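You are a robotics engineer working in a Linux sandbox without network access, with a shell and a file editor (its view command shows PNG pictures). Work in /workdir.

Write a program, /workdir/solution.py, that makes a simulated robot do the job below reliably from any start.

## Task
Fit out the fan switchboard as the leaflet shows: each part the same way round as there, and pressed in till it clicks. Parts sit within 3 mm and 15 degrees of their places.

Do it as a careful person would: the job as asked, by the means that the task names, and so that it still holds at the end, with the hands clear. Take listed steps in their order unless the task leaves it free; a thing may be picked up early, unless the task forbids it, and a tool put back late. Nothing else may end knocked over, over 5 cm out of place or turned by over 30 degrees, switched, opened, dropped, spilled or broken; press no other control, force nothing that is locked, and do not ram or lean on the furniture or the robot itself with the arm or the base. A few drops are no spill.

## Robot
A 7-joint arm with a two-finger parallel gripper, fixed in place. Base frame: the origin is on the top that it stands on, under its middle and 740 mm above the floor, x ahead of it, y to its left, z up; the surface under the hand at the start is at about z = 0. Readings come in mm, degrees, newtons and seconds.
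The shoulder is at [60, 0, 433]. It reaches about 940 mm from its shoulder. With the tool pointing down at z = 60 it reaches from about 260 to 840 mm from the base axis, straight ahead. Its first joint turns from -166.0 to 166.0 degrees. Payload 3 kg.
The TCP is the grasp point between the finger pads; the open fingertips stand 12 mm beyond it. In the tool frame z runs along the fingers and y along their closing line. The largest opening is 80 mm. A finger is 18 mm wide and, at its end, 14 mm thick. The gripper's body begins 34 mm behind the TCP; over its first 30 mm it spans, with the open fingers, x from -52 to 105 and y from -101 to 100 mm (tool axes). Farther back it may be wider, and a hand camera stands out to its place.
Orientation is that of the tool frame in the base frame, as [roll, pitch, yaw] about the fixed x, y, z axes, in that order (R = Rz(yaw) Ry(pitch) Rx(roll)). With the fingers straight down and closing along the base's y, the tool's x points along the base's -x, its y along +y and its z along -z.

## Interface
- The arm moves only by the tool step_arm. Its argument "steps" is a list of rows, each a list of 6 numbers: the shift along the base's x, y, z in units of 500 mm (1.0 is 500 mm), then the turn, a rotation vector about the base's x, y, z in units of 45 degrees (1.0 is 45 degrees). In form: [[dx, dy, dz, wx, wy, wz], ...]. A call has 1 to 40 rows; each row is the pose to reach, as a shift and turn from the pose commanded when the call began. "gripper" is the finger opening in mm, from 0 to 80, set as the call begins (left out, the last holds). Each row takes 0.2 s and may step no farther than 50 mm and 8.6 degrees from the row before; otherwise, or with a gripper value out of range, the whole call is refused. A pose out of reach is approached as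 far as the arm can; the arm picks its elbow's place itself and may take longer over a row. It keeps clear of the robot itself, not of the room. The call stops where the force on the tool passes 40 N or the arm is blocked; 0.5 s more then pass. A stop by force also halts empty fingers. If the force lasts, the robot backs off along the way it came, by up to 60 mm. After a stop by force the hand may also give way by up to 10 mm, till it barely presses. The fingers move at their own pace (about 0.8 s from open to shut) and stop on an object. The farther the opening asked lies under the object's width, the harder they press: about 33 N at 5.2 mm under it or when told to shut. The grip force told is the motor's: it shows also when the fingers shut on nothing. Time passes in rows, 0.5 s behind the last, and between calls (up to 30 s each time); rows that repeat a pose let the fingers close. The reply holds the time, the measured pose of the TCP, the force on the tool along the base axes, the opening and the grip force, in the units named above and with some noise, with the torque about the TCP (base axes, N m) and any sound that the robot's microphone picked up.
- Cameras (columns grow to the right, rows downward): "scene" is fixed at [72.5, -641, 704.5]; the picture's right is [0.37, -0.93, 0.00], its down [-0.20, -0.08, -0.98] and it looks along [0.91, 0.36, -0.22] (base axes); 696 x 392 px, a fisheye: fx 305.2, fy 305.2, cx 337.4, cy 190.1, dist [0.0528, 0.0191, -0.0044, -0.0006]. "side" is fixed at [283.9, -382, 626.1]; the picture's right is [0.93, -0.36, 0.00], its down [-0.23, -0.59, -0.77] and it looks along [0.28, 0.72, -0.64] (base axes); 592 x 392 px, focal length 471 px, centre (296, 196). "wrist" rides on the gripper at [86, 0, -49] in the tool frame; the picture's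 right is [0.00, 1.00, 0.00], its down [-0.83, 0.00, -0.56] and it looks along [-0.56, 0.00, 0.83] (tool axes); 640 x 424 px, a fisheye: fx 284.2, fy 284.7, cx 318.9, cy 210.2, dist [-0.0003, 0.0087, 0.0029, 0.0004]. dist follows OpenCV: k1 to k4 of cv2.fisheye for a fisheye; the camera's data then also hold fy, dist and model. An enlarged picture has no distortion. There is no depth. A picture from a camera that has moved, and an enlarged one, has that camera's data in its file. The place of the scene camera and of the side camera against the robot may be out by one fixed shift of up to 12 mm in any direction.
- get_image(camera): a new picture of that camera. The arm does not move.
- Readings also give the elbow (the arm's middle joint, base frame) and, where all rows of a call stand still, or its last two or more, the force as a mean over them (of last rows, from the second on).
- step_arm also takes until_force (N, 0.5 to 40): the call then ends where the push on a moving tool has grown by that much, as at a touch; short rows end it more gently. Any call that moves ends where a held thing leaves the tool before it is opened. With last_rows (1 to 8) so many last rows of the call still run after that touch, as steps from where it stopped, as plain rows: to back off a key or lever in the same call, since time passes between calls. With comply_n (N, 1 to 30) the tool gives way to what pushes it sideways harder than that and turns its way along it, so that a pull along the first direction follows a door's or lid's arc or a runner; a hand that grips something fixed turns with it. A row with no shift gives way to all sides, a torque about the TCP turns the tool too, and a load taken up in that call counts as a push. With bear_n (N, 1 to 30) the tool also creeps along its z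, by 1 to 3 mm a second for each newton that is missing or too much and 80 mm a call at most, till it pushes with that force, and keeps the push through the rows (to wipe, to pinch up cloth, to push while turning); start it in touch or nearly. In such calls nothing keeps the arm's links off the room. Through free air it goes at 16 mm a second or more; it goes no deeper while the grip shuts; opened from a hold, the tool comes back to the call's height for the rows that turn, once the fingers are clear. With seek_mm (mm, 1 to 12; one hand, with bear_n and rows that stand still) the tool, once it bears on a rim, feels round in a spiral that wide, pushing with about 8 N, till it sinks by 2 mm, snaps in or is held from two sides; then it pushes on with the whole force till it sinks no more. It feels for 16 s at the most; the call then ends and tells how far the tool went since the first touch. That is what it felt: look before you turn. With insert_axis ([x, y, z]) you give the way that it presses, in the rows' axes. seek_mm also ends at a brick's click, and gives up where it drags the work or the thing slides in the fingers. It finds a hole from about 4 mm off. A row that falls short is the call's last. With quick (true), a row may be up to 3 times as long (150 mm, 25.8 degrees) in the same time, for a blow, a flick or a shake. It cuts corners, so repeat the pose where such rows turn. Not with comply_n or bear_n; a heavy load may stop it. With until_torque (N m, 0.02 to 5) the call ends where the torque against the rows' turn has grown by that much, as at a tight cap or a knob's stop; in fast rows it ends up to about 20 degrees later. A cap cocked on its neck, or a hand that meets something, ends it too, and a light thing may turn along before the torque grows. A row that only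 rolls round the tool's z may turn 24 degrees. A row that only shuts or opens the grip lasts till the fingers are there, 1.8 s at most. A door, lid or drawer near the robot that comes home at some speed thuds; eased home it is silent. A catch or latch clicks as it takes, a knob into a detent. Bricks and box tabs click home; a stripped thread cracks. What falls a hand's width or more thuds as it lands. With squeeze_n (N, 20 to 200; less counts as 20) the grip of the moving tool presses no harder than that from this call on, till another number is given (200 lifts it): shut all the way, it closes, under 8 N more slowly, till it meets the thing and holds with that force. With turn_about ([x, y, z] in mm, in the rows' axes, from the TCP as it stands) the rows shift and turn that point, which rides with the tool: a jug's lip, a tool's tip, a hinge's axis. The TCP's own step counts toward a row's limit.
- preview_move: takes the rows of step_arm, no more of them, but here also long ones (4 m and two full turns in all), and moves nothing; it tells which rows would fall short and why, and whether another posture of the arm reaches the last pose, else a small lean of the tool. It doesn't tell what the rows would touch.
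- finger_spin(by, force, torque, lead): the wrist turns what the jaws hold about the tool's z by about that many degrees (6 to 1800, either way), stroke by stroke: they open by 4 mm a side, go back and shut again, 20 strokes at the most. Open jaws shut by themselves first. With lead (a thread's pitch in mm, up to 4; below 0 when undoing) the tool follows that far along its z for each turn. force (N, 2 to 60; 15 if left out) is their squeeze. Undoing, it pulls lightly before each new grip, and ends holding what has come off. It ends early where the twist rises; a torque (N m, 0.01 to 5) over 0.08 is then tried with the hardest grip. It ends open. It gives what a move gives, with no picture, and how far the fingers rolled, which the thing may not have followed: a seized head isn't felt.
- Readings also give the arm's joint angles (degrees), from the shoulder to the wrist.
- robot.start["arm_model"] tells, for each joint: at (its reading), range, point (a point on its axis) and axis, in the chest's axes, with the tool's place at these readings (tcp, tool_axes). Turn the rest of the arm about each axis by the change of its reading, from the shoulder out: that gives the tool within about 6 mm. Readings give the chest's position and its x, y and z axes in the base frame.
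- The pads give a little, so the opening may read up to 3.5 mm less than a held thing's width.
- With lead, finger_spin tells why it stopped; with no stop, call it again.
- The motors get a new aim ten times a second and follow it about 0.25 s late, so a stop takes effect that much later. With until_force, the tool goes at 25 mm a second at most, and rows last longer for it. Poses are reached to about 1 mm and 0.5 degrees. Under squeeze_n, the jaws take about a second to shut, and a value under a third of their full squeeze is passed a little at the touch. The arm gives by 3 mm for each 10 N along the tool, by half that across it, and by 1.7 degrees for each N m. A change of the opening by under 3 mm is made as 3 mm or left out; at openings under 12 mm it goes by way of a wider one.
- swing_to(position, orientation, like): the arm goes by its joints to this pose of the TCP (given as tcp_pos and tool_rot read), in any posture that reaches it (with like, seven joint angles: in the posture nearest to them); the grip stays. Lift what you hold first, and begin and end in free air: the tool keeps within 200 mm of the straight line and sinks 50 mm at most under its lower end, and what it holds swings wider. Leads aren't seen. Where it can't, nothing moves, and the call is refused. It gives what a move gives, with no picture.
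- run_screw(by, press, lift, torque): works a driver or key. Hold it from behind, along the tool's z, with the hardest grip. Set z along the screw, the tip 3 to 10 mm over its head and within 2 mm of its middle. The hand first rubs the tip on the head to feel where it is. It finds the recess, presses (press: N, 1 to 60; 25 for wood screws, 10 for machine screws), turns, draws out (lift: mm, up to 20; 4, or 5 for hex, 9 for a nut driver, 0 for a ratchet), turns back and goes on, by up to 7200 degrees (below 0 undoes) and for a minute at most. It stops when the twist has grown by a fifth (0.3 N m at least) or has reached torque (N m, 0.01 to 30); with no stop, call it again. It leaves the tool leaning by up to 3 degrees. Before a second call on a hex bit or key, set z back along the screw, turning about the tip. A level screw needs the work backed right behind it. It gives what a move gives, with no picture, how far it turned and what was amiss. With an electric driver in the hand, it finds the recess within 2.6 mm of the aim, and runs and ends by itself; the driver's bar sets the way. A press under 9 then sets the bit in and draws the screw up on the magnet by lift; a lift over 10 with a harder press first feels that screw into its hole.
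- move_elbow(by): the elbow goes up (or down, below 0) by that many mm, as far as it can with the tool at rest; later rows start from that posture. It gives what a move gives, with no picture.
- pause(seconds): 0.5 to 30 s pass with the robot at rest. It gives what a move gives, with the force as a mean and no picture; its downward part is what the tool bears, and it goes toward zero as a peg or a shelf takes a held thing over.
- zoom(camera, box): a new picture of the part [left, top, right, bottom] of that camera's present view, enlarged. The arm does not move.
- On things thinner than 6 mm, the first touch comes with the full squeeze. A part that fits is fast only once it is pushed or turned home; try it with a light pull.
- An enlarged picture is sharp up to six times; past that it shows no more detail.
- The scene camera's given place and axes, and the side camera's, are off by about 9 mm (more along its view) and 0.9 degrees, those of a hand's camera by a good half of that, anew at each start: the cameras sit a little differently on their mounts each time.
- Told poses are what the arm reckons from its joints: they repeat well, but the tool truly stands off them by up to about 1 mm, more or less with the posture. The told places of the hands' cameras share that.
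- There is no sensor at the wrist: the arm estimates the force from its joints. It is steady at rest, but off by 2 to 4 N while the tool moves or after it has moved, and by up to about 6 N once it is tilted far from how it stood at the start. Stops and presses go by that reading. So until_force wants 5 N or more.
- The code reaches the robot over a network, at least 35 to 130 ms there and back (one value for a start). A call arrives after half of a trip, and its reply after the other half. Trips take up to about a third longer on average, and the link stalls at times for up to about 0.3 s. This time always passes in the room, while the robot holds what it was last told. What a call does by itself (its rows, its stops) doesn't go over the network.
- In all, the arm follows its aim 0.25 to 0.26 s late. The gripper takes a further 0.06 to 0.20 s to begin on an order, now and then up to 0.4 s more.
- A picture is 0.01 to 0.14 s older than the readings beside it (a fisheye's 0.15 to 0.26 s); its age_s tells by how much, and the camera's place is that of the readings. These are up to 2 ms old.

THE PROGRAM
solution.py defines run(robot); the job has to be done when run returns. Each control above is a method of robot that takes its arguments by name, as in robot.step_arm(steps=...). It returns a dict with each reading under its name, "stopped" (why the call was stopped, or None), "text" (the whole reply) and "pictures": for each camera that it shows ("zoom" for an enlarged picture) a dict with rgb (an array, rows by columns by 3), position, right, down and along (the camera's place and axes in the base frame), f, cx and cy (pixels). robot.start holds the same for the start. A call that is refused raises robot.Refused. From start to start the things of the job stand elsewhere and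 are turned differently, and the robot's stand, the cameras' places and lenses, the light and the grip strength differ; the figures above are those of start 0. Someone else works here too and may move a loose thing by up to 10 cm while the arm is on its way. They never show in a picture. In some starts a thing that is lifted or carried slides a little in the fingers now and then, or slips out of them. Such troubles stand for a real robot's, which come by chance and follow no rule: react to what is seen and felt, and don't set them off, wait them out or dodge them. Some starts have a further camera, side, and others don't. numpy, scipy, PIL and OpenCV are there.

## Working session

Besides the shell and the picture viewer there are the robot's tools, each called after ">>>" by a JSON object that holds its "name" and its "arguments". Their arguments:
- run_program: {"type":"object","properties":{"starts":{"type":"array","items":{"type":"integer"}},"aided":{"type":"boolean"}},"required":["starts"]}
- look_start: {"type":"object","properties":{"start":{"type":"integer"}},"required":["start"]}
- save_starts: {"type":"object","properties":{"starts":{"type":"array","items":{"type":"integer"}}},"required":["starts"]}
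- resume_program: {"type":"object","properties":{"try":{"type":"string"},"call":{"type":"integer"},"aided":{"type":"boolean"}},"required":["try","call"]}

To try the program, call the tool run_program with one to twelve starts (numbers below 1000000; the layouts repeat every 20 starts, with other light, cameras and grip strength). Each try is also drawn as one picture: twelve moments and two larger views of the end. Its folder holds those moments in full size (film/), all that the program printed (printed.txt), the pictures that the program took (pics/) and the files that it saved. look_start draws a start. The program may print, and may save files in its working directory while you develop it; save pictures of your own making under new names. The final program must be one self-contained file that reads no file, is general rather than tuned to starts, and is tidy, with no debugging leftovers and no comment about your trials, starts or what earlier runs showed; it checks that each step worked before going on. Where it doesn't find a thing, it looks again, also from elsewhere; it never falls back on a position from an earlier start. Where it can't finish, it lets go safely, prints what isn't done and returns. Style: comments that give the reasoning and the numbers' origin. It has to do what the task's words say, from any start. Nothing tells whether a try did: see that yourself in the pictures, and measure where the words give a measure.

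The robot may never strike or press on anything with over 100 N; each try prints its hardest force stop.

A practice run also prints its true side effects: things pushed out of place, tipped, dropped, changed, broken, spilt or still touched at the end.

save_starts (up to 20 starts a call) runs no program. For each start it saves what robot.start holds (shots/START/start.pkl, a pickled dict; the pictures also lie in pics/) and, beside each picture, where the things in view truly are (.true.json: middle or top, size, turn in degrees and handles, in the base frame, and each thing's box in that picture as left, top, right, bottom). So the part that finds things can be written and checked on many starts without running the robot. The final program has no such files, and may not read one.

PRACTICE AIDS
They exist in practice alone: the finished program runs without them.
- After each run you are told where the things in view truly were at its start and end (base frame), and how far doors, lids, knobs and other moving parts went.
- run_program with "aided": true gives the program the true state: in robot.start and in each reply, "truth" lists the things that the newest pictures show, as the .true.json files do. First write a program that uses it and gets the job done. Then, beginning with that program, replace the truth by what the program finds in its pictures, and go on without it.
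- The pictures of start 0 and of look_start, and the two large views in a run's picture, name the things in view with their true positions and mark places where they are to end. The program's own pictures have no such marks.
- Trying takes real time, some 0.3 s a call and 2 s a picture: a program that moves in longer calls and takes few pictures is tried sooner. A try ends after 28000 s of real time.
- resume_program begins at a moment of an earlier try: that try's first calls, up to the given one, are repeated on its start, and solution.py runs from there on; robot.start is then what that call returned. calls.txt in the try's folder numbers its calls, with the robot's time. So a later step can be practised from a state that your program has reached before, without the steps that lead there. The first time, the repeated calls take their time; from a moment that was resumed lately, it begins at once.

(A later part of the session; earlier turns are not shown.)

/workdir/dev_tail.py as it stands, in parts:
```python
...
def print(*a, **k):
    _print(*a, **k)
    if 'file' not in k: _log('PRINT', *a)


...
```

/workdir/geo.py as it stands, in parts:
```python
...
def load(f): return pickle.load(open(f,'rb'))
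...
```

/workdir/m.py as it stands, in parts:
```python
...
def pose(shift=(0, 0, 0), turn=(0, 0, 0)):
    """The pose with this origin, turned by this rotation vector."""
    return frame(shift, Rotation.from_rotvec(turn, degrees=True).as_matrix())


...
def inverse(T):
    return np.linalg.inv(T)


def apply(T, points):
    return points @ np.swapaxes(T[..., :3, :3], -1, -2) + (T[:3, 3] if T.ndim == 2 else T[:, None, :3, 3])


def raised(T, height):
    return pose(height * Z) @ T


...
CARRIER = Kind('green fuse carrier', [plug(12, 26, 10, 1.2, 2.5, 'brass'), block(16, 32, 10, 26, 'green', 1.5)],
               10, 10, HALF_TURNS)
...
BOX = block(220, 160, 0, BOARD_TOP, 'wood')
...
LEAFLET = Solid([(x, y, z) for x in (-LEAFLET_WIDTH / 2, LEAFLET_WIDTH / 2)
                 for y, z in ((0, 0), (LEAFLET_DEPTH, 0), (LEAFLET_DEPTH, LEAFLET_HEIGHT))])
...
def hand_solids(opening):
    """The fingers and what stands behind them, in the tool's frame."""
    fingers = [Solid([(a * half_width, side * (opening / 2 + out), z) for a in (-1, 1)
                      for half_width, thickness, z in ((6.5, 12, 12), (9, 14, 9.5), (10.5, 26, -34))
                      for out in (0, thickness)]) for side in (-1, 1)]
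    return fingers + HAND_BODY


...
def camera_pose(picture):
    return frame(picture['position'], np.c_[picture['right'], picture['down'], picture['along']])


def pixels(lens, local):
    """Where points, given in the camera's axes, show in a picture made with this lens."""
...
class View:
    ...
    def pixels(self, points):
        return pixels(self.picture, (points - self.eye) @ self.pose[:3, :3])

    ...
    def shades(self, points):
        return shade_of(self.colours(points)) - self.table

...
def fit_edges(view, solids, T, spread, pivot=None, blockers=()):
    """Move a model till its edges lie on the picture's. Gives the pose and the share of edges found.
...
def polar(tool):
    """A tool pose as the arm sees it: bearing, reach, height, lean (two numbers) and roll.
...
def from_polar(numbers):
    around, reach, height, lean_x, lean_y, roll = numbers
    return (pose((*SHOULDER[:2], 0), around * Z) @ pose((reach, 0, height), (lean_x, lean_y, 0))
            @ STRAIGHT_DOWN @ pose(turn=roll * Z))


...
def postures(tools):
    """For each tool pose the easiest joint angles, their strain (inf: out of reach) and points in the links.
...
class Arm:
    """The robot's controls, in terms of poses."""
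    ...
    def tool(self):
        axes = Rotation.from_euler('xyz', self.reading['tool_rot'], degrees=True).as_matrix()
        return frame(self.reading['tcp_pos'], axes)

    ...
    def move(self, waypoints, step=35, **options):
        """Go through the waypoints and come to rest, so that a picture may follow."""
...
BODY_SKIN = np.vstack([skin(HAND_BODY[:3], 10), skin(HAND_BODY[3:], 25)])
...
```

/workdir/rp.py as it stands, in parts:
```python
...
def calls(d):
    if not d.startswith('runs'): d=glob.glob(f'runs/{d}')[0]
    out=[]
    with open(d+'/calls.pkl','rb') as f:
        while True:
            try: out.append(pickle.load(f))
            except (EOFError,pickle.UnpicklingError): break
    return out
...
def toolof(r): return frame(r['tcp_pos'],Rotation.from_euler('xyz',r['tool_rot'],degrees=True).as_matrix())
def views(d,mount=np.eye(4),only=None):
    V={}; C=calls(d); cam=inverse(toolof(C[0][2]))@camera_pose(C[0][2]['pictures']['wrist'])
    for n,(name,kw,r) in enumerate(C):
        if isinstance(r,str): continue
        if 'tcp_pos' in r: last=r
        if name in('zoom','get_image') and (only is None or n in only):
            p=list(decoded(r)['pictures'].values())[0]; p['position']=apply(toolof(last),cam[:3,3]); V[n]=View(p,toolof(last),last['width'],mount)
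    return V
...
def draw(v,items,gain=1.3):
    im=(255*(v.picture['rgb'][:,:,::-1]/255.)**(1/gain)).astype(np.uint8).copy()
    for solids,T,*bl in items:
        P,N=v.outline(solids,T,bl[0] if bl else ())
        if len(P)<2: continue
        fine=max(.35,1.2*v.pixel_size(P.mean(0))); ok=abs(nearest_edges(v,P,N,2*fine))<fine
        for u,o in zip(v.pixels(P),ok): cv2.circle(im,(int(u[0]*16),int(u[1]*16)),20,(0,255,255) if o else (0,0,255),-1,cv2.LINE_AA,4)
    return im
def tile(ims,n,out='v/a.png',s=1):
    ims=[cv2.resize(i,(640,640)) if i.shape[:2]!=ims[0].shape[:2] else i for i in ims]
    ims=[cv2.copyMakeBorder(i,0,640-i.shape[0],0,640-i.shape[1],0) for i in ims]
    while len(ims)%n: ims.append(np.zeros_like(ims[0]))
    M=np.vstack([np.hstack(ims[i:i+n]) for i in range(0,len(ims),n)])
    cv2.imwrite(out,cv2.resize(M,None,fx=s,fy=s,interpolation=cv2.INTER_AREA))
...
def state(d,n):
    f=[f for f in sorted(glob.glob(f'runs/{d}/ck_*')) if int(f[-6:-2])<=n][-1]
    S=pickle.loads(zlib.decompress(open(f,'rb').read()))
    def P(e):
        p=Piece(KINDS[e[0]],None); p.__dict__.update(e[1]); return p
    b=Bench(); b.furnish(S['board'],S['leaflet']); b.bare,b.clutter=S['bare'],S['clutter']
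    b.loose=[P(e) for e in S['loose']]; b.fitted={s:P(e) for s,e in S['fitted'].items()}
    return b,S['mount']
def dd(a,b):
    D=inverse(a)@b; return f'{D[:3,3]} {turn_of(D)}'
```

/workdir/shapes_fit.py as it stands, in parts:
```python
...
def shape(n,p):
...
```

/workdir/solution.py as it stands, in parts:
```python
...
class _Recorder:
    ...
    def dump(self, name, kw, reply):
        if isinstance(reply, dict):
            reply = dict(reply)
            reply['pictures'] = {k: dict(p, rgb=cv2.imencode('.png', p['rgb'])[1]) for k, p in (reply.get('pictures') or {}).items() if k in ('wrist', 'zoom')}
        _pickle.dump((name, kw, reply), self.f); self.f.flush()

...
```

```bash
cd /workdir; cat > lg.sh <<'E'
#!/bin/bash
# compact log
grep -v -e ' swing ' runs/$1*/log.txt -h | sed -e 's/; the commanded.*//; s/stopped in row \([0-9]*\): the force on the tool changed.*/touch r\1/; s/np.float64//; s/array//; s/the tool went since the first touch/went/; s/stopped in row 10: it sank.*/sank/; s/  */ /g' | cut -c1-${2:-200}
E
chmod +x lg.sh; ./lg.sh 013 | tail -n +9
```

```text
survey 63 [554.1 153.5 0. ] up1.00 y-45 mount [5.4 3.3 1.2] [ 0.2 0.2 -0.4] 12 parts
== 63 t118 step 0 white switch [643.2 23.9 9.1] up0.12 y156
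 confirm 69 [-0.2 -0.8 -1.7] [-0.3 -0. -0.1] [0.95, 0.87, 0.45]
 take 73 [ 4. 585. 14. 0. 0. 28.] w 36.7 reads 32.5 cost 1.2
 put 81 [-26. 445. 60. 0. 0. 91.]
== 81 t152 step 0 white switch [ 439. -197.3 9.1] up0.12 y63
 confirm 89 [0.6 1.3 0.2] [ 1.9 -0.6 -0.3] [0.87, 0.45, 0.86]
 take 93 [ -27. 454. 15. 1. 30. -178.] w 45.0 reads 45.1 cost 1.0
 put 102 [-22. 406. 73. 45. 27. 60.]
== 102 t191 step 0 white switch [ 436. -148. 0.] up1.00 y-171
 confirm 108 [-1.3 -0. -0.2] [ 1.1 0. 179.5] [0.45, 0.86, 0.77]
 take 112 [-22. 405. 34. 0. 0. 60.] w 45.0 reads 44.1 cost 0.0
 board [ 0.1 0. -0.1] [ 0.1 -0. 0. ] [0.93]
 line_up 120 in hand [-0.4 -0.3 -0.3] [-0.3 0.4 0.2] [0.97] home [-0.3 -0.9 44.8] [-0.3 -0.7 -0.1]
 board [-0.2 0.1 -0.3] [ 0. -0. 0.] [0.9]
 line_up 122 in hand [-0.3 0. -0. ] [ 0. 0.3 -0. ] [0.98] home [-0.4 0.8 27.5] [-0.1 -0.3 0.4]
 call 124 t 231.4 {'until_force': 8} [633.0, 180.7, 69.5] F [-0.6, 0.1, -2.4] w 44.1 touch r5
 call 126 t 243.3 {'bear_n': 30, 'seek_mm': 3} [633.1, 181.8, 58.0] F [-2.3, 0.3, 0.9] w 44.1 went: [-0.2, 1.1, -6.5]|heard: snap|sank
 press 127 True [ 0.9 -0.4 0.1] [ 0.2 -0.6 -0.3] F [-2.2, 1.0, 0.4]
 board [-1. -0.2 -0.3] [ 0.1 -0. 0.3] [0.92]
 verify 130 (([ 0., 0., -0.]), (0.8740157480314961)) [0.87]
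== 130 t247 step 1 white switch [643.8 412. 9.1] up0.12 y65
 confirm 134 [ 0.4 -0.2 -1. ] [-0. -0.1 0. ] [0.92, 0.87, 0.85]
 call 136 t 258.3 {'until_force': 8} [666.9, 401.3, 15.7] F [-0.6, 0.9, 1.8] w 59.1 touch r11
 take 139 [ 34. 727. 15. 19. 12. -122.] w 45.0 reads 45.1 cost 2.1
 put 145 [ 47. 593. 72. -49. 29. -60.]
== 145 t274 step 1 white switch [467.7 429. 0. ] up1.00 y16
 confirm 149 [-0.6 -0.1 -0.1] [ 0.7 -0.1 179.8] [0.87, 0.85, 0.96]
 take 153 [ 46. 592. 34. 0. 0. -60.] w 45.0 reads 44.1 cost 0.0
 board [-0.5 0.2 -0.5] [ 0.1 -0. 0.3] [0.92]
 line_up 158 in hand [-0.6 -0. 0.6] [0. 0.8 0. ] [0.96] home [-0.4 -0.3 45.9] [ 0.1 -0.8 -0.2]
 board [-0.6 0.3 -1.2] [ 0. -0. 0.3] [0.94]
 line_up 160 in hand [-0.2 0.1 -0. ] [0.1 0.1 0. ] [0.97] home [ 0.1 0.7 28.8] [-0.1 -0.3 0.3]
 call 162 t 297.8 {'until_force': 8} [611.8, 160.2, 68.2] F [-0.7, 0.3, -2.7] w 44.1 touch r5
 call 164 t 307.3 {'bear_n': 30, 'seek_mm': 3} [611.2, 159.0, 57.0] F [-0.4, 0.3, 1.7] w 44.1 went: [-1.6, -0.9, -6.4]|heard: snap|sank
 press 165 True [-1. 0.2 -0.7] [-0.1 0.6 0.5] F [0.0, 1.3, 1.8]
 board [ 0.7 0.3 -0.3] [ 0.1 -0. 0. ] [0.93]
 verify 168 (([-0. , -0.1, 0. ]), (0.8976377952755905)) [0.9]
== 168 t311 step 2 white switch [776.1 290.9 9. ] up0.12 y-66
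 confirm 174 [-0.3 0. -0.6] [ 1.1 0.1 -0. ] [0.93, 0.9, 0.88]
 take 178 [ 22. 747. 16. 0. -37. -180.] w 45.0 reads 45.1 cost 2.1
 put 184 [ 46. 593. 74. 0. 37. -180.]
== 184 t336 step 2 white switch [469.5 429.6 0. ] up1.00 y-44
 confirm 191 [-1.5 0.4 0. ] [ 1. -0.2 180. ] [0.9, 0.88, 0.94]
 take 195 [ 46. 595. 34. 0. 0. -0.] w 45.0 reads 44.1 cost 0.0
 board [ 0.5 0.4 -0.4] [0.1 0. 0.1] [0.92]
 line_up 202 in hand [-1. -0.1 -0.5] [-0. 0.5 0.1] [0.96] home [-2.1 0.6 44.7] [-0.3 -0.5 0.4]
 board [ 0.7 0.4 -0. ] [ 0. -0. 0.] [0.95]
 line_up 204 in hand [0.1 0.1 0.2] [0.1 0. 0.1] [0.95] home [ 0.6 0.1 28. ] [ 0.1 -0. 0.1]
 call 206 t 369.2 {'until_force': 8} [589.7, 137.1, 63.8] F [-0.6, 1.7, -0.5] w 44.1 touch r6
 call 208 t 378.9 {'bear_n': 30, 'seek_mm': 3} [590.1, 138.7, 57.7] F [0.1, 0.3, 0.8] w 44.1 went: [0.0, 1.6, -5.9]|heard: snap|sank
 press 209 True [ 1.3 -0.5 0.7] [-0.8 0.1 -0.2] F [1.3, 0.3, 0.6]
 board [-0.1 -0.1 -0.2] [ 0.1 -0. -0. ] [0.94]
 verify 212 (([0. , 0.1, 0. ]), (0.8984375)) [0.9]
== 212 t383 step 3 white switch [716.8 366.8 9.1] up0.12 y116
 confirm 216 [0.3 0.8 0. ] [ 0.1 -0.3 -0.1] [0.94, 0.9, 0.8]
 take 220 [ 29. 777. 15. -0. -5. -177.] w 45.0 reads 45.1 cost 0.0
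 put 226 [ 46. 599. 61. -3. -4. -150.]
== 226 t406 step 3 white switch [454. 423.9 9.1] up0.12 y106
 confirm 231 [-0.5 0.7 -1.3] [ 0.1 -0.1 -0. ] [0.9, 0.8, 0.88]
 take 235 [ 46. 601. 15. 22. 39. 30.] w 45.0 reads 45.1 cost 1.2
 put 242 [ 46. 594. 73. 0. 38. -180.]
== 242 t437 step 3 white switch [468. 428. 0.] up1.00 y-44
 confirm 249 [-1.2 -0. -0.1] [ 1.1 -0.2 179.8] [0.8, 0.88, 0.94]
 take 253 [ 46. 592. 34. 0. 0. 0.] w 45.0 reads 44.1 cost 0.0
 board [-0.2 -0.2 -0.6] [0. 0. 0.] [0.92]
 line_up 260 in hand [-1.6 0.1 0.5] [0.1 1.1 0.1] [0.97] home [-1.7 -0.6 46.4] [-0.2 -1.2 0.1]
 board [-0.2 -0.4 -0.5] [0. 0. 0.] [0.95]
 line_up 262 in hand [-0.1 -0.1 0. ] [0. 0. 0.1] [0.96] home [ 0.4 0.5 28.1] [-0. 0.1 -0. ]
 call 264 t 471.2 {'until_force': 8} [568.8, 116.7, 68.3] F [0.6, -0.3, -3.1] w 44.1 touch r5
 call 266 t 482.1 {'bear_n': 30, 'seek_mm': 3} [568.4, 115.7, 57.0] F [0.6, 0.8, 1.2] w 44.1 went: [-0.9, -1.0, -6.6]|heard: snap|sank
 press 267 True [-0.8 1.2 0.1] [-0.1 1.3 -0.2] F [1.0, 2.2, 1.2]
 board [ 0.6 1.1 -0.3] [0.1 0. 0.1] [0.95]
 verify 270 (([ 0. , -0. , 0.2]), (0.9375)) [0.94]
== 270 t486 step 4 red indicator [ 245.7 -163.4 -0. ] up1.00 y-135
 REFUSED 274 swing_to it found no way there; nothing moved
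PRINT The elbow stays as it is.
 SETBACK 276 in confirm the red indicator is not where it was
PRINT Step 5: the red indicator is not where it was; looking again.
 PREVIEW 280 (row 1: joint 5, 6 at its end (1 is at the shoulder); short by 51.0 mm and 0.0 degrees; another posture of the arm reaches the last pose)
 PREVIEW 281 (row 1: joint 5, 6 at its end (1 is at the shoulder); short by 51.0 mm and 0.0 degrees; another posture of the arm reaches the last pose)
 PREVIEW 282 (row 1: joint 5, 6 at its end (1 is at the shoulder); short by 51.0 mm and 0.0 degrees; another posture of the arm reaches the last pose)
 PREVIEW 283 (row 1: joint 5, 6 at its end (1 is at the shoulder); short by 51.0 mm and 0.0 degrees; another posture of the arm reaches the last pose)
 PREVIEW 284 (row 1: joint 5, 6 at its end (1 is at the shoulder); short by 51.0 mm and 0.0 degrees; another posture of the arm reaches the last pose)
 PREVIEW 285 (row 1: joint 5, 6 at its end (1 is at the shoulder); short by 51.0 mm and 0.0 degrees; another posture of the arm reaches the last pose)
 PREVIEW 286 (row 1: joint 5, 6 at its end (1 is at the shoulder); short by 51.0 mm and 0.0 degrees; another posture of the arm reaches the last pose)
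 PREVIEW 287 (row 1: joint 5, 6 at its end (1 is at the shoulder); short by 51.0 mm and 0.0 degrees; another posture of the arm reaches the last pose)
 scan 287 [ 246. -164.] + [] - []
== 287 t499 step 4 red indicator [430.5 299.3 9.1] up0.12 y111
 confirm 293 [ 0.6 0.7 -0.2] [ 0.1 -0.5 -0. ] [0.44, 0.27, 0.96]
 take 297 [ 38. 500. 14. 0. 0. -163.] w 45.0 reads 45.1 cost 0.0
 put 303 [ 42. 529. 60. -0. -0. -180.]
== 303 t527 step 4 red indicator [433.6 338.6 9.1] up0.12 y132
 confirm 307 [ 0.6 0.3 -0.2] [-0.9 0.1 0. ] [0.27, 0.96, 0.98]
 take 311 [ 42. 530. 15. -0. 30. -181.] w 45.0 reads 45.1 cost 1.0
 put 320 [ 42. 523. 72. 0. 53. 0.]
== 320 t559 step 4 red indicator [444. 348. 0.] up1.00 y-48
 confirm 327 [-1.6 -0. -0.3] [-0. 0.3 0.1] [0.96, 0.98, 0.95]
 take 331 [ 42. 520. 34. 0. 0. -180.] w 45.0 reads 44.1 cost 0.0
 board [ 0.7 0.8 -0.1] [0. 0.1 0.1] [0.88]
 line_up 338 in hand [ 0.4 -0.1 0.4] [ 0. 0.8 -0.1] [0.92] home [ 1.7 -0.2 44.3] [ 0.1 -0.8 -0.3]
 board [ 0.8 1.1 -0.6] [0. 0. 0.1] [0.93]
 line_up 340 in hand [-0.5 -0.1 0.8] [ 0. -0.7 0. ] [0.97] home [-0.3 -0.3 29. ] [-0. 0.6 0.2]
 call 342 t 596.6 {'until_force': 8} [547.7, 95.0, 68.1] F [0.1, 2.0, -1.8] w 44.1 touch r5
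 call 344 t 602.6 {'bear_n': 30, 'seek_mm': 3} [548.5, 95.6, 57.0] F [-1.2, 0.6, 3.8] w 44.1 went: [0.5, 0.7, -6.9]|heard: snap|sank
 press 345 True [-0.7 0.2 -0.6] [0. 0.4 0.1] F [-0.1, 1.7, -1.4]
 board [-0. 0.9 0.1] [ 0. 0. -0.] [0.93]
 verify 348 (([-0. , -0.1, 0. ]), (0.9489795918367347)) [0.95]
== 348 t607 step 5 ivory fuse holder [828.6 341.6 9.1] up0.11 y-58
 confirm 352 [-0.2 -0.2 -0.2] [0.1 0.1 0.1] [0.93, 0.95, 0.98]
 take 356 [ 24. 815. 16. 4. -30. -8.] w 45.0 reads 45.1 cost 1.1
 put 362 [ 42. 521. 72. 0. 53. -0.]
== 362 t631 step 5 ivory fuse holder [444. 348. 0.] up1.00 y-48
 confirm 369 [ 0.2 -0. -0.3] [ 0.1 -0. -0.1] [0.95, 0.98, 0.91]
 take 373 [ 42. 518. 34. 0. 0. -180.] w 45.0 reads 44.1 cost 0.0
 board [ 0.2 0.8 -0.2] [ 0.1 0.1 -0. ] [0.9]
 line_up 380 in hand [-0.3 -0.2 -0. ] [-0.1 0.3 -0. ] [0.95] home [ 0.5 -0.8 44.7] [-0.2 -0.4 0.1]
 board [0.2 0.9 0. ] [0.1 0.1 0. ] [0.91]
 line_up 382 in hand [0.1 0. 0.1] [-0. -0.1 -0. ] [0.97] home [ 0.1 0.3 27.5] [0.1 0.3 0. ]
 call 384 t 669.8 {'until_force': 8} [526.7, 74.8, 62.8] F [-0.4, 1.6, -0.3] w 44.1 touch r6
 call 386 t 680.4 {'bear_n': 30, 'seek_mm': 3} [525.4, 75.3, 57.1] F [-0.6, 0.9, 0.8] w 44.1 went: [-1.6, 0.6, -5.7]|heard: snap|sank
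 press 387 True [0.6 1.8 0.8] [ 0.3 -0.2 -0. ] F [0.2, 0.7, 0.2]
 board [ 0.9 -0.6 0.4] [ 0. 0.1 -0. ] [0.95]
 verify 390 (([0. , 0.1, 0.3]), (0.9403973509933775)) [0.94]
== 390 t684 step 6 green fuse carrier [554.8 364.3 7.9] up-0.00 y47
 confirm 396 [-0. -0.3 1.3] [0.6 0.4 0.2] [0.95, 0.94, 0.86]
 take 400 [ 34. 618. 15. 27. 6. -102.] w 32.0 reads 31.1 cost 4.7
 put 406 [ 42. 581. 67. -27. 47. -30.]
== 406 t713 step 6 green fuse carrier [492.6 381.8 0. ] up1.00 y-19
 confirm 410 [-0.8 0.4 -0.5] [-0.1 -0.1 -0. ] [0.86, 0.72, 0.42]
 take 414 [ 41. 578. 24. 0. 0. -30.] w 32.0 reads 31.1 cost 0.0
 board [ 0.7 -0.8 0.3] [ 0.1 0.1 -0.1] [0.91]
 line_up 420 in hand [-1.4 0.2 -0.9] [ 0. -1.3 -0. ] [1.0] home [ 2.5 0.7 33.7] [ 0.2 -1.2 0.2]
 board [ 0.9 -0.9 -0.5] [ 0.1 0.1 -0. ] [0.88]
 line_up 422 in hand [-1.4 -0.5 -0.6] [-0.1 1.7 -0. ] [0.91] home [ 2. -0.1 17.9] [-0.2 1.6 -0.4]
 call 424 t 735.1 {'until_force': 8} [523.2, 73.9, 77.3] F [0.5, 1.1, 1.8] w 31.1 touch r3
 call 426 t 741.9 {'bear_n': 30, 'seek_mm': 3} [525.4, 75.8, 67.2] F [-0.4, -0.3, 3.2] w 31.1 went: [2.2, 2.2, -9.9]|heard: snap|sank
 press 427 True [-3.1 0.8 1.8] [ 0. -0.6 -0.1] F [1.2, 0.3, -1.4]
 board [ 0.6 -0.8 0.1] [ 0. 0.1 -0.2] [0.93]
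 verify 430 (([-0.2, -0.2, -0.4]), (0.9137931034482759)) [0.91]
== 430 t746 step 7 cream fan regulator [413.6 -13.4 0. ] up1.00 y-133
 confirm 436 [-0.1 0.2 -0.5] [ -0.3 0.1 -180. ] [0.93, 0.91, 0.93]
 take 440 [ -2. 354. 34. 0. 0. 40.] w 45.0 reads 44.1 cost 0.0
 board [-0.3 -0.7 -0.1] [ 0. 0. -0.2] [0.89]
 line_up 448 in hand [-0.1 -0.3 0.3] [-0.3 0.2 0.1] [0.98] home [ 1. -0.7 44.7] [-0.1 -0. 0. ]
 board [-0.2 -0.3 -0.1] [ 0. 0.1 -0.2] [0.91]
 line_up 450 in hand [-0. 0. 0.] [-0. 0. -0.] [0.94] home [-0.1 0.5 28.2] [-0.2 0. -0. ]
 call 452 t 788.2 {'until_force': 8} [573.0, 224.6, 59.1] F [0.6, 0.6, 1.4] w 44.1 touch r6
 call 454 t 796.9 {'bear_n': 30, 'seek_mm': 3} [572.5, 223.2, 57.5] F [-0.9, 0.5, 1.9] w 44.1 went: [-0.6, -1.3, -1.2]|heard: snap|sank
 press 455 True [-1. -0. 0.1] [-0. 0.5 -0.5] F [0.7, 0.7, 1.1]
 board [0.5 0.2 0.1] [ 0. 0.1 -0.1] [0.92]
 verify 458 (([ 0. , -0.1, -0. ]), (0.98)) [0.98]
== 458 t801 step 8 grey dimmer [747.3 125.5 8.9] up0.12 y-65
 confirm 462 [-0.1 0.1 1. ] [-0.1 0. -0. ] [0.92, 0.98, 0.93]
 call 464 t 815.8 {'until_force': 8} [728.7, 117.0, 21.8] F [-0.1, 1.1, 0.4] w 54.2 touch r11
 SETBACK 465 in take the fingers met something on the way down
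PRINT Step 9: the fingers met something on the way down; looking again.
 scan 474 [729. 117.] + [] - []
== 474 t830 step 8 grey dimmer [746.4 125. 9.2] up0.12 y-65
 confirm 478 [-0.1 -0.6 0.2] [ 0.2 -0.1 0.2] [0.98, 0.93, 0.95]
 take 482 [ 10. 679. 19. 0. 0. 75.] w 41.1 reads 38.8 cost 1.2
 put 491 [ 42. 530. 64. 0. -0. -90.]
== 491 t867 step 8 grey dimmer [441.7 338.9 9.1] up0.12 y131
 confirm 497 [ 0.3 0.2 -1.1] [-1. -0.1 -0.1] [0.93, 0.95, 0.99]
 take 501 [ 42. 536. 15. -0. 30. -181.] w 45.1 reads 45.1 cost 1.0
 put 510 [ 42. 527. 73. -0. 53. -0.]
== 510 t903 step 8 grey dimmer [452. 348. 0.] up1.00 y-48
 confirm 514 [-1.1 0.5 -0.2] [0. 0.5 0.3] [0.95, 0.99, 0.94]
 take 518 [ 42. 525. 34. 0. 0. -0.] w 45.0 reads 44.1 cost 0.0
 board [ 1.2 -0.1 0.1] [0. 0. 0.] [0.87]
 line_up 522 in hand [ 0.2 0.4 -0.2] [ 0.6 -1.3 0.2] [0.92] home [ 1.3 0.8 45.1] [-0.9 -1.2 0.2]
 board [ 1.1 -0.1 0.1] [ 0. 0.1 -0. ] [0.93]
 line_up 524 in hand [0.4 0. 0.3] [ 0. 0. -0.] [0.98] home [-0.2 -1. 28.1] [ 0.3 -0.2 0.2]
 call 526 t 923.6 {'until_force': 8} [527.9, 178.1, 69.0] F [2.0, 0.9, -2.2] w 44.1 touch r5
 call 528 t 935.9 {'bear_n': 30, 'seek_mm': 3} [527.4, 179.1, 57.0] F [0.8, 1.4, 1.0] w 44.1 went: [-0.7, 1.1, -7.5]|heard: snap|sank
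 press 529 True [-0.3 0.8 1.2] [ 0.4 0.7 -0.5] F [0.5, 1.2, 1.5]
 board [ 1.1 0.1 -0. ] [0. 0. 0.] [0.91]
 verify 532 (([ 0. , -0.1, -0.2]), (0.9428571428571428)) [0.94]
== 532 t940 step 9 white socket [392.9 218.9 -0. ] up1.00 y138
 confirm 539 [ 0.2 0.2 -0.5] [-0.3 -0. -0. ] [0.91, 0.94, 1.0]
 take 543 [ 33. 399. 33. 0. 0. -194.] w 45.0 reads 44.1 cost 0.0
 board [ 1.3 -0. -0. ] [0. 0.1 0.1] [0.88]
 line_up 550 in hand [0.2 0.2 0.5] [ 0. -0. 0.1] [1.0] home [ 0.8 0.1 44.4] [-0. -0.1 0.1]
 board [ 1.6 -0. -0.3] [0. 0.1 0.1] [0.89]
 line_up 552 in hand [ 0.2 -0.1 0.1] [-0.1 0. 0. ] [1.0] home [ 0.3 -0.2 28.7] [-0.2 0.3 -0.4]
 call 554 t 982.7 {'until_force': 8} [484.0, 133.7, 58.8] F [0.2, 0.8, 0.5] w 44.1 touch r6
 call 556 t 991.6 {'bear_n': 30, 'seek_mm': 3} [482.8, 134.6, 57.4] F [0.3, -0.3, 2.3] w 44.1 went: [-1.2, 0.7, -1.1]|heard: snap|sank
 press 557 True [-0.4 1. -0.3] [ 0.1 0. -0.1] F [0.7, 0.1, 1.8]
 board [ 1.4 -1. 0.1] [0. 0.1 0. ] [0.81]
 verify 560 (([-0., -0., 0.]), (1.0)) [1.0]
 scan 564 [554. 154.] + [] - []
 scan 568 [568. -16.] + [] - []
 scan 572 [724. 139.] + [] - []
 scan 576 [356. 196.] + ['black dimmer knob [392. 45. 8.] up1.0'] - []
== 576 t1017 step 10 black dimmer knob [392.5 45.2 0.1] up1.00 y90
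 confirm 580 [ 0.3 -0.4 -0.4] [ 0.2 -0.2 -0. ] [0.49, 1.0, 1.0]
 confirm 586 [-0.1 0.8 -0. ] [-0.1 0.3 0. ] [0.6, 1.0, 1.0]
 take 590 [ 8. 336. 14. 0. 0. -172.] w 18.0 reads 17.1 cost 0.0
 board [ 1.1 -1.3 0.2] [ 0. 0. -0.] [0.9]
 line_up 597 in hand [-0.9 0.1 -0.2] [-0. 1.3 -0. ] [1.0] home [ 2. 1. 34.] [ 0. 1.2 -0. ]
 board [ 1.1 -1.1 0.2] [0. 0. 0.] [0.89]
 line_up 599 in hand [ 0. -0.1 0. ] [-0. 0.8 0. ] [0.98] home [-0.9 -0.2 18. ] [-0.1 1.1 -0.1]
 call 601 t 1055.0 {'until_force': 8} [527.3, 179.2, 69.5] F [0.4, 0.8, 3.9] w 17.1 touch r4
 call 603 t 1063.8 {'bear_n': 30, 'seek_mm': 3} [527.8, 178.7, 67.1] F [0.0, 1.4, 2.0] w 17.1 went: [0.0, -0.7, -2.1]|heard: snap|sank
 press 604 True [-1. -0.4 1.3] [-0.1 -0.9 0.1] F [-0.9, 2.4, 2.0]
 board [ 0.8 -0.3 0. ] [0. 0. 0.4] [0.89]
 verify 607 (([-0.1, -0.1, -0.3]), (0.9672131147540983)) [0.97]
== 607 t1068 step 11 blue regulator knob [276.3 172.2 -0.1] up1.00 y90
 confirm 614 [ 0.3 -0.1 -0.4] [ -0.3 -0. 141. ] [0.97, 0.94, 0.94]
 take 618 [ 38. 277. 14. 0. 0. -103.] w 29.0 reads 28.0 cost 0.6
 PREVIEW 619 (row 17: joint 3, 7 at its end (1 is at the shoulder); short by 21.0 mm and 6.0 degrees; another posture of the arm reaches the last pose)
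 PREVIEW 620 (row 10: the arm would meet the robot's body; short by 11.0 mm and 3.0 degrees; another posture of the arm reaches the last pose)
 SETBACK 620 in carry there is no way to carry the part on
PRINT Step 12: there is no way to carry the part on; looking again.
 put 631 [ 41. 445. 59. 0. 0. -0.]
 scan 638 [276. 172.] + [] - []
== 638 t1128 step 11 blue regulator knob [396. 292. 0.] up1.00 y131
 SETBACK 642 in confirm the blue regulator knob is not where it was
PRINT Step 12: the blue regulator knob is not where it was; looking again.
 scan 649 [396. 291.] + ['blue regulator knob [397. 292. 8.] up1.0'] - []
== 649 t1145 step 11 blue regulator knob [397.1 291.7 -0.1] up1.00 y90
 confirm 655 [ 0.6 -0.3 -0.1] [-0.1 0.2 51. ] [0.98, 0.98, 0.52]
 take 659 [ 41. 446. 14. 0. 0. -100.] w 29.0 reads 28.0 cost 0.0
 board [ 0.5 -1.2 0.4] [-0. 0. 0.5] [0.85]
 line_up 664 in hand [-0. 1.6 0.1] [ 1.3 -0. -3. ] [0.92] home [ 2.2 0.2 34.9] [-0.3 1.5 -3.4]
 board [ 0.6 -1.4 0.2] [ 0. -0. 0.4] [0.86]
 line_up 666 in hand [ 0. 0.4 -0.3] [-0.4 -0.2 0. ] [0.98] home [ 0.7 -0.6 17.9] [ 0.4 -0.4 -0.2]
 call 668 t 1178.7 {'until_force': 8} [571.1, 224.9, 69.4] F [0.9, 0.6, 2.2] w 28.0 touch r4
 call 670 t 1186.8 {'bear_n': 30, 'seek_mm': 3} [570.9, 224.7, 67.2] F [1.5, 0.7, 1.7] w 28.0 went: [-0.2, -0.3, -2.1]|heard: snap|sank
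 press 671 True [-0.7 -0.2 1.2] [-0.1 -0.5 0.5] F [1.4, 0.2, 1.1]
 board [ 0.7 -1.1 0.2] [0. 0. 0.4] [0.89]
 verify 674 (([ 0.1, -0.1, 0.5]), (1.0)) [1.0]
PRINT calls 674 cpu 53
```

View /workdir/runs/013_start0/film.png

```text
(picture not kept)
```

```bash
cd /workdir; ./lg.sh 013 | head -8; python - <<'E'
from rp import *
d='013_start0'; C=calls(d); b,M=state(d,420)
for n in list(range(270,281))+list(range(612,622)):
    r=C[n][2]
    if isinstance(r,dict) and 'tcp_pos' in r: print(n,C[n][0],polar(toolof(r)).round(),np.array(r['joint angles']).round(),postures(toolof(r)[None])[0][0].round(),postures(toolof(r)[None])[1].round(1))
print('leaflet',dd(b.leaflet@pose((0,96.5,0)),pose((768,-57,0),-135*Z)))
zs=[n for n,c in enumerate(C) if c[0]=='zoom']; print(zs[:16])
V=views(d,M,[39,276,642,420,422,462])
ims=[draw(V[n],[]) if n in V else np.zeros((640,640,3),np.uint8) for n in (39,276,642)]
for n in (420,422):
    v=V[n]; T0=v.tool@pose((0,0,24),180*Y); T,s=fit_edges(v,CARRIER.solids,T0,(4,1.5,4,1,8,1),v.tool@pose(3*Z)); print(dd(T0,T),s)
    ims.append(cv2.resize(draw(v,[(CARRIER.solids,T)])[260:500,200:440],(640,640),interpolation=cv2.INTER_CUBIC))
ims.append(draw(V[462],[([LEAFLET],b.leaflet)]))
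tile(ims,3,s=.75)
E
```

```text
 scan 33 [356. 196.] + ['white socket [393. 219. 13.] up1.0', 'red indicator [444. 304. 11.] up0.1', 'blue regulator knob [276. 172. 8.] up1.0', 'black dimmer knob [392. 45. 8.] up1.0'] - []
 scan 37 [229. 12.] + [] - []
 scan 41 [ 406. -165.] + ['cream fan regulator [414. -13. 14.] up1.0', 'red indicator [ 246. -163. 14.] up1.0', 'white switch [649. 37. 11.] up0.1'] - []
 scan 45 [568. -16.] + ['grey dimmer [735. 120. 11.] up0.1'] - ['black dimmer knob']
 scan 49 [724. 139.] + ['white switch [763. 285. 11.] up0.1', 'ivory fuse holder [816. 334. 11.] up0.1'] - []
 scan 53 [886. 302.] + ['white switch [730. 373. 11.] up0.1'] - []
 scan 57 [695. 493.] + ['white switch [657. 406. 11.] up0.1'] - []
 scan 63 [512. 351.] + ['green fuse carrier [564. 356. 8.] up-0.0'] - []
272 step_arm [ -41.  248.  102.   -0.   -0. -176.] [ -23.   23.  -27.  174.  -35.  -18. -149.] [ -78.   23.   15.  160. -112.    6.  -86.] [2.7]
273 step_arm [ -41.  247.  146.    0.   -0. -177.] [ -50.    7.  -10.  174.  -66.   -1. -129.] [ -65.    7.    4.  173.  -73.    0. -124.] [2.9]
275 step_arm [ -41.  248.   80.   -0.   -0. -177.] [ -66.   28.    7.  154. -127.    4.  -68.] [ -41.   28.   -0.  173.    0.  -21. -177.] [2.1]
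277 step_arm [ -41.  248.   79.    0.   -0. -177.] [ -66.   28.    7.  154. -127.    4.  -68.] [ -42.   28.    0.  173.   -0.  -21. -177.] [2.1]
278 step_arm [ -41.  248.   79.    0.   -0. -177.] [ -66.   28.    7.  154. -127.    4.  -68.] [ -42.   28.    0.  173.   -0.  -21. -177.] [2.1]
279 step_arm [ -41.  248.  125.   -0.    0. -177.] [ -41.   17.  -18.  163. -104.   -5.  -90.] [-62.  15.   0. 165. -98.   0. -99.] [2.3]
612 swing_to [  38.  276.  172.   -0.   -0. -111.] [ -34.   -7.   87.  174.   49.    9. -144.] [  nan   nan   nan  160.   nan   nan -201.] [inf]
613 step_arm [  39.  277.   59.    0.   -0. -111.] [ -83.  -40.  146.  154.  112.   23. -193.] [  39.   32.    0.  167.   -0.  -20. -111.] [0.7]
615 step_arm [  38.  276.   59.    0.    0. -103.] [ -77.  -42.  142.  155.  112.   27. -182.] [  38.   33.    0.  167.    0.  -20. -103.] [0.7]
616 step_arm [  38.  277.   13.    0.    0. -102.] [ -72.  -56.  142.  150.  120.   36. -181.] [  38.   44.   -0.  161.   -0.  -25. -102.] [0.6]
617 step_arm [  38.  277.   13.    0.    0. -102.] [ -72.  -56.  142.  150.  120.   36. -181.] [  38.   44.    0.  161.    0.  -25. -102.] [0.6]
618 step_arm [  38.  276.   33.    0.    0. -102.] [ -71.  -52.  140.  153.  116.   35. -180.] [  38.   39.    0.  164.    0.  -23. -102.] [0.5]
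621 step_arm [  38.  276.   33.    0.    0. -102.] [ -71.  -52.  140.  153.  116.   35. -180.] [  38.   39.    0.  164.    0.  -23. -102.] [0.5]
leaflet [-9.7   1.34  0.  ] [0.   0.   0.65]
[5, 10, 17, 25, 29, 33, 37, 41, 45, 49, 53, 57, 63, 69, 89, 108]
[ 1.3  -0.14 -0.9 ] [ 0.03  1.47 -0.05] 0.9882352941176471
[ 2.6   0.35 -1.49] [ 0.14 -0.36 -0.05] 0.9176470588235294
```

View /workdir/v/a.png

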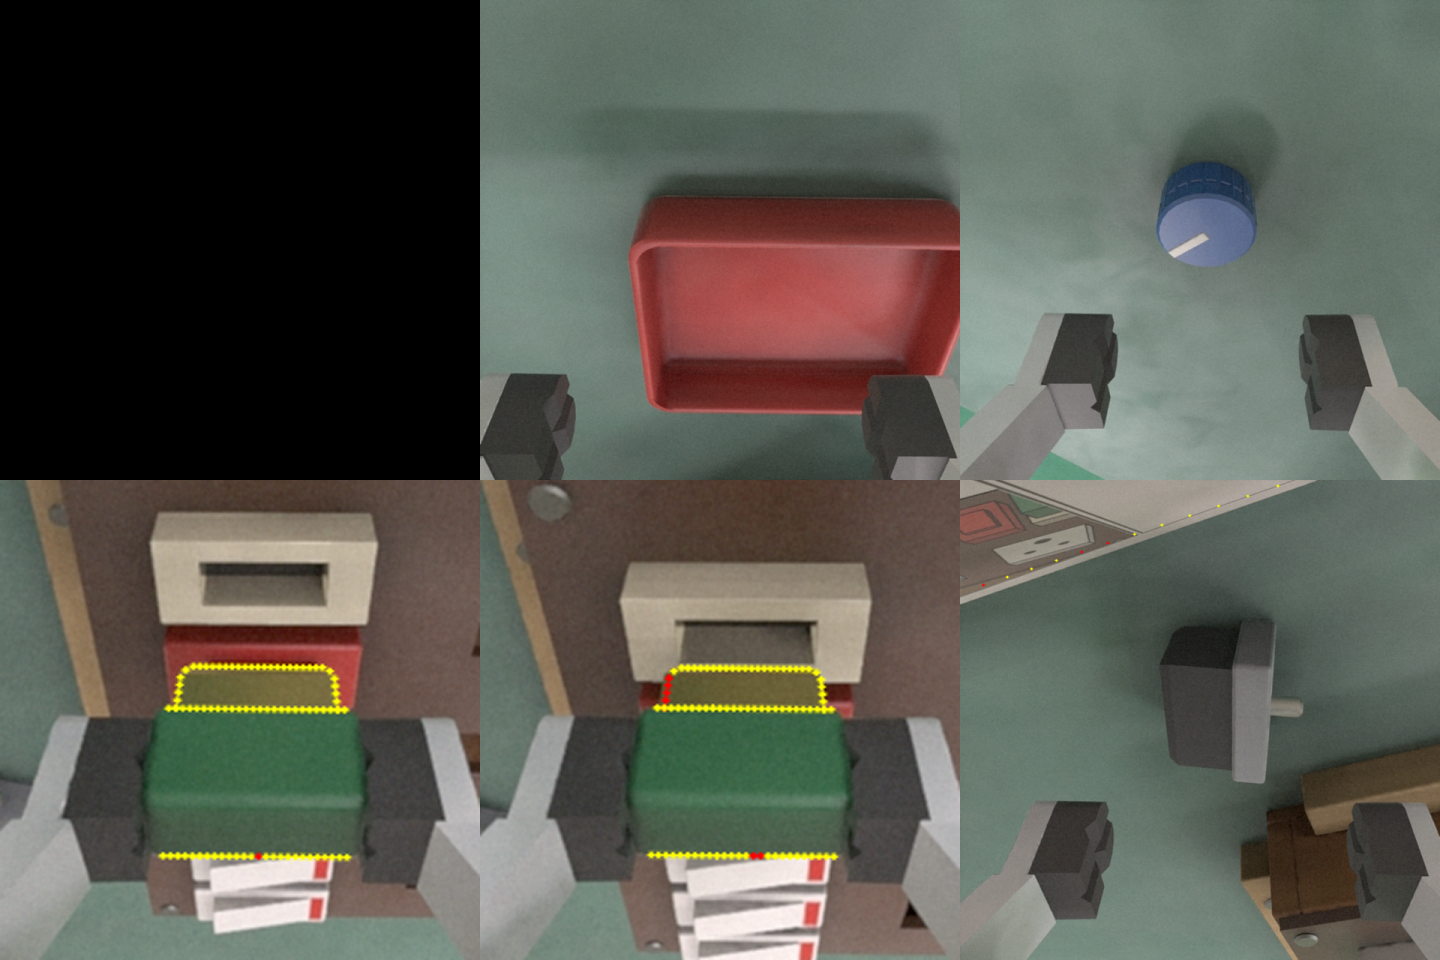

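```bash
cd /workdir; python - <<'E'
from rp import *
d='013_start0'; C=calls(d); b,M=state(d,458)
T=toolof(C[464][2]); print(C[464][2]['torque'],C[464][2]['wrist_force'])
for L,name in ((b.leaflet,'est'),(pose((768,-57,0),-135*Z)@pose((0,-96.5,0)),'true')):
    P=apply(inverse(L)@T,BODY_SKIN); h=P[:,2]-P[:,1]*265/193; k=h.argmin(); print(name,h[k],P[k],BODY_SKIN[k])
V=views(d,M,[41,45,33,10])
ims=[draw(V[n],[]) for n in (41,45)]
k=np.array([392,45,8.])
for n in (33,41,45):
    v=V[n]; u=v.pixels(k).astype(int); print(n,u); 
    im=cv2.copyMakeBorder(draw(v,[]),40,40,40,40,0); ims.append(cv2.resize(im[u[1]:u[1]+80,u[0]:u[0]+80],(640,640),interpolation=cv2.INTER_CUBIC) if 0<=min(u) and max(u)<640 else ims[0]*0)
    print(v.shades(np.array([[[392,45,16.],[396,45,16],[392,49,16]]])))
ims.append(draw(V[10],[([LEAFLET],b.leaflet)]))
tile(ims,3,s=.75)
E
```

```text
[-0.17, 0.12, 0.14] [-0.1, 1.1, 0.4]
est 22.017798844132116 [-83.91  40.4   77.49] [ 96.  -12.5 -55. ]
true 22.69393655359704 [-74.86  39.91  77.49] [ 96.  -12.5 -55. ]
33 [421  73]
[[[-0.41  0.2   0.12]
  [-0.41  0.21  0.13]
  [-0.4   0.2   0.09]]]
41 [409 534]
[[[-0.44  0.21  0.11]
  [-0.43  0.21  0.11]
  [-0.45  0.23  0.12]]]
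45 [551  59]
[[[-0.1   0.22  0.13]
  [-0.09  0.21  0.12]
  [-0.11  0.21  0.13]]]
```

View /workdir/v/a.png

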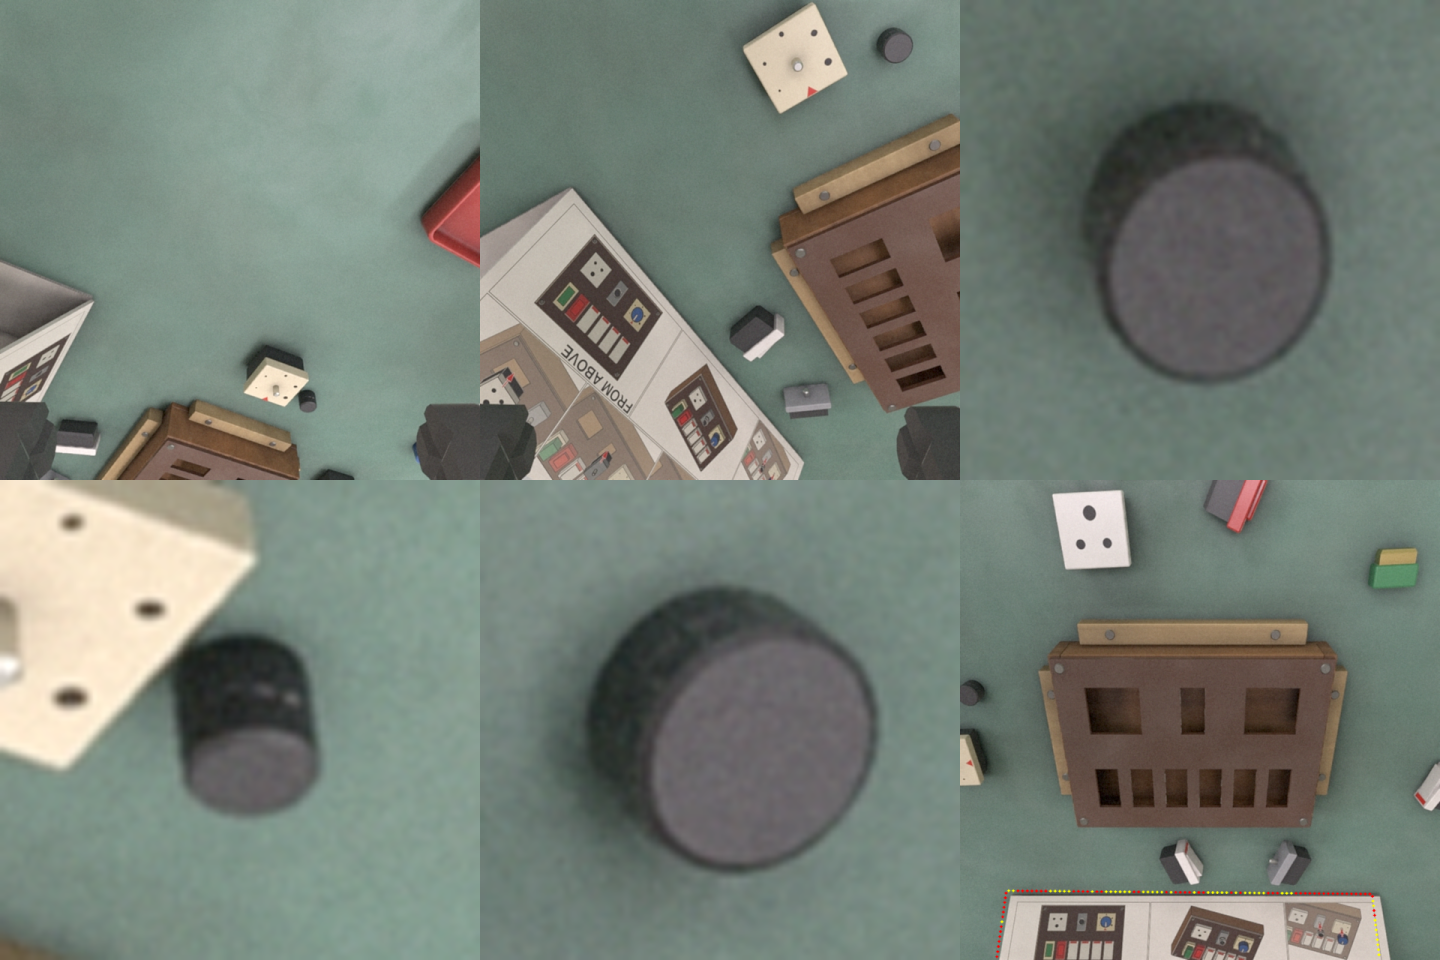

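```bash
cd /workdir; cat m.py > solution.py; cat >> solution.py <<'E'

def run(robot):
    import pickle
    robot.start['pictures']=robot.get_image(camera='wrist')['pictures']; arm=Arm(robot); out=[]
    def shot(cam,pt,half):
        p=robot.get_image(camera=cam)['pictures'][cam]; u=pixels(p,apply(inverse(camera_pose(p)),pt)); h,w=p['rgb'].shape[:2]
        u=u.clip(half,[w-half,h-half]).astype(int)
        z=robot.zoom(camera=cam,box=[int(u[0]-half),int(u[1]-half),int(u[0]+half),int(u[1]+half)])['pictures']['zoom']; out.append((z,arm.tool,arm.opening))
    shot('side',apply(arm.tool,np.array([60,0,-60.])),55); shot('scene',apply(arm.tool,np.array([60,0,-60.])),40)
    shot('side',np.array([768,-57,133.]),190); shot('scene',np.array([768,-57,133.]),90)
    arm.move([raised(arm.tool,100)])
    for a in (90,0,-90):
        T=from_polar((-10,400,300,0,0,a)); arm.move([from_polar(polar(arm.tool)+(polar(T)-polar(arm.tool))*s) for s in np.linspace(.1,1,10)])
        shot('side',apply(arm.tool,np.array([70,0,-65.])),75)
    pickle.dump(out,open('shots.pkl','wb'))
E
```

```text
(no output)
```

>>> {"name": "resume_program", "arguments": {"try": "013_start0", "call": 464}}

```text
start 0: the program ran to its end; ended at 839 s after 20 calls; force stops 0; side effects: none; picture: runs/014_start0/film.png
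truly, at the start (base frame, mm): white switch module middle [760.0, 284.0, 11.0], turned 22.0 degrees; white switch module middle [659.0, 405.0, 11.0], turned 156.0 degrees; white switch module middle [649.0, 39.0, 11.0], turned -114.0 degrees; white switch module middle [732.0, 375.0, 11.0], turned -154.0 degrees; red indicator module middle [446.0, 306.0, 11.0], turned -159.0 degrees; ivory fuse holder middle [816.0, 334.0, 11.0], turned 32.0 degrees; cream fan regulator middle [413.0, -14.0, 20.0], turned -43.0 degrees; grey dimmer module middle [728.0, 116.0, 11.0], turned 25.0 degrees; white socket module middle [392.0, 219.0, 15.0], turned 48.0 degrees; green fuse carrier middle [564.0, 355.0, 8.0], turned 138.0 degrees; blue regulator knob middle [275.0, 173.0, 8.0], turned 148.0 degrees; black dimmer knob middle [391.0, 45.0, 8.0], turned 174.0 degrees
truly, at the end (base frame, mm): white switch module middle [589.0, 139.0, 42.0], turned -135.0 degrees; white switch module middle [610.0, 161.0, 42.0], turned -135.0 degrees; white switch module middle [631.0, 182.0, 42.0], turned -136.0 degrees; white switch module middle [568.0, 118.0, 42.0], turned -135.0 degrees; red indicator module middle [547.0, 97.0, 41.0], turned -135.0 degrees; ivory fuse holder middle [525.0, 76.0, 39.0], turned -135.0 degrees; cream fan regulator middle [572.0, 224.0, 44.0], turned -135.0 degrees; grey dimmer module middle [728.0, 116.0, 11.0], turned 25.0 degrees; white socket module middle [392.0, 219.0, 15.0], turned 48.0 degrees; green fuse carrier middle [526.0, 76.0, 57.0], turned 45.0 degrees; blue regulator knob middle [275.0, 173.0, 8.0], turned 148.0 degrees; black dimmer knob middle [391.0, 45.0, 8.0], turned 174.0 degrees; fan switchboard middle [553.0, 154.0, 23.0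], turned -135.0 degrees; leaflet middle [768.0, -60.0, 133.0], turned -135.0 degrees; red scrap tray middle [204.0, -154.0, 12.0], turned -135.0 degrees
```

```bash
cd /workdir; cat > t_hand.py <<'E'
from rp import *
S=pickle.load(open('runs/014_start0/shots.pkl','rb')); ims=[]
L=pose((768,-60,0),-135*Z)@pose((0,-96.5,0))
for p,T,w in S:
    im=(255*(p['rgb'][:,:,::-1]/255.)**(1/1.3)).astype(np.uint8).copy(); C=inverse(camera_pose(p))
    for sol,P,col in [(s,T,(0,255,255)) for s in hand_solids(w)]+[(LEAFLET,L,(0,0,255)),(BOX,pose((553,154,0),-135*Z),(255,0,0))]:
        for a,b,_,_ in sol.edges:
            u=pixels(p,apply(C@P,np.array([a,b])))*16; cv2.line(im,tuple(u[0].astype(int).tolist()),tuple(u[1].astype(int).tolist()),col,1,cv2.LINE_AA,4)
    ims.append(im)
tile([ims[k] for k in (0,1,3,4,5,6)],3,s=.8)
E
python t_hand.py
```

```text
(no output)
```

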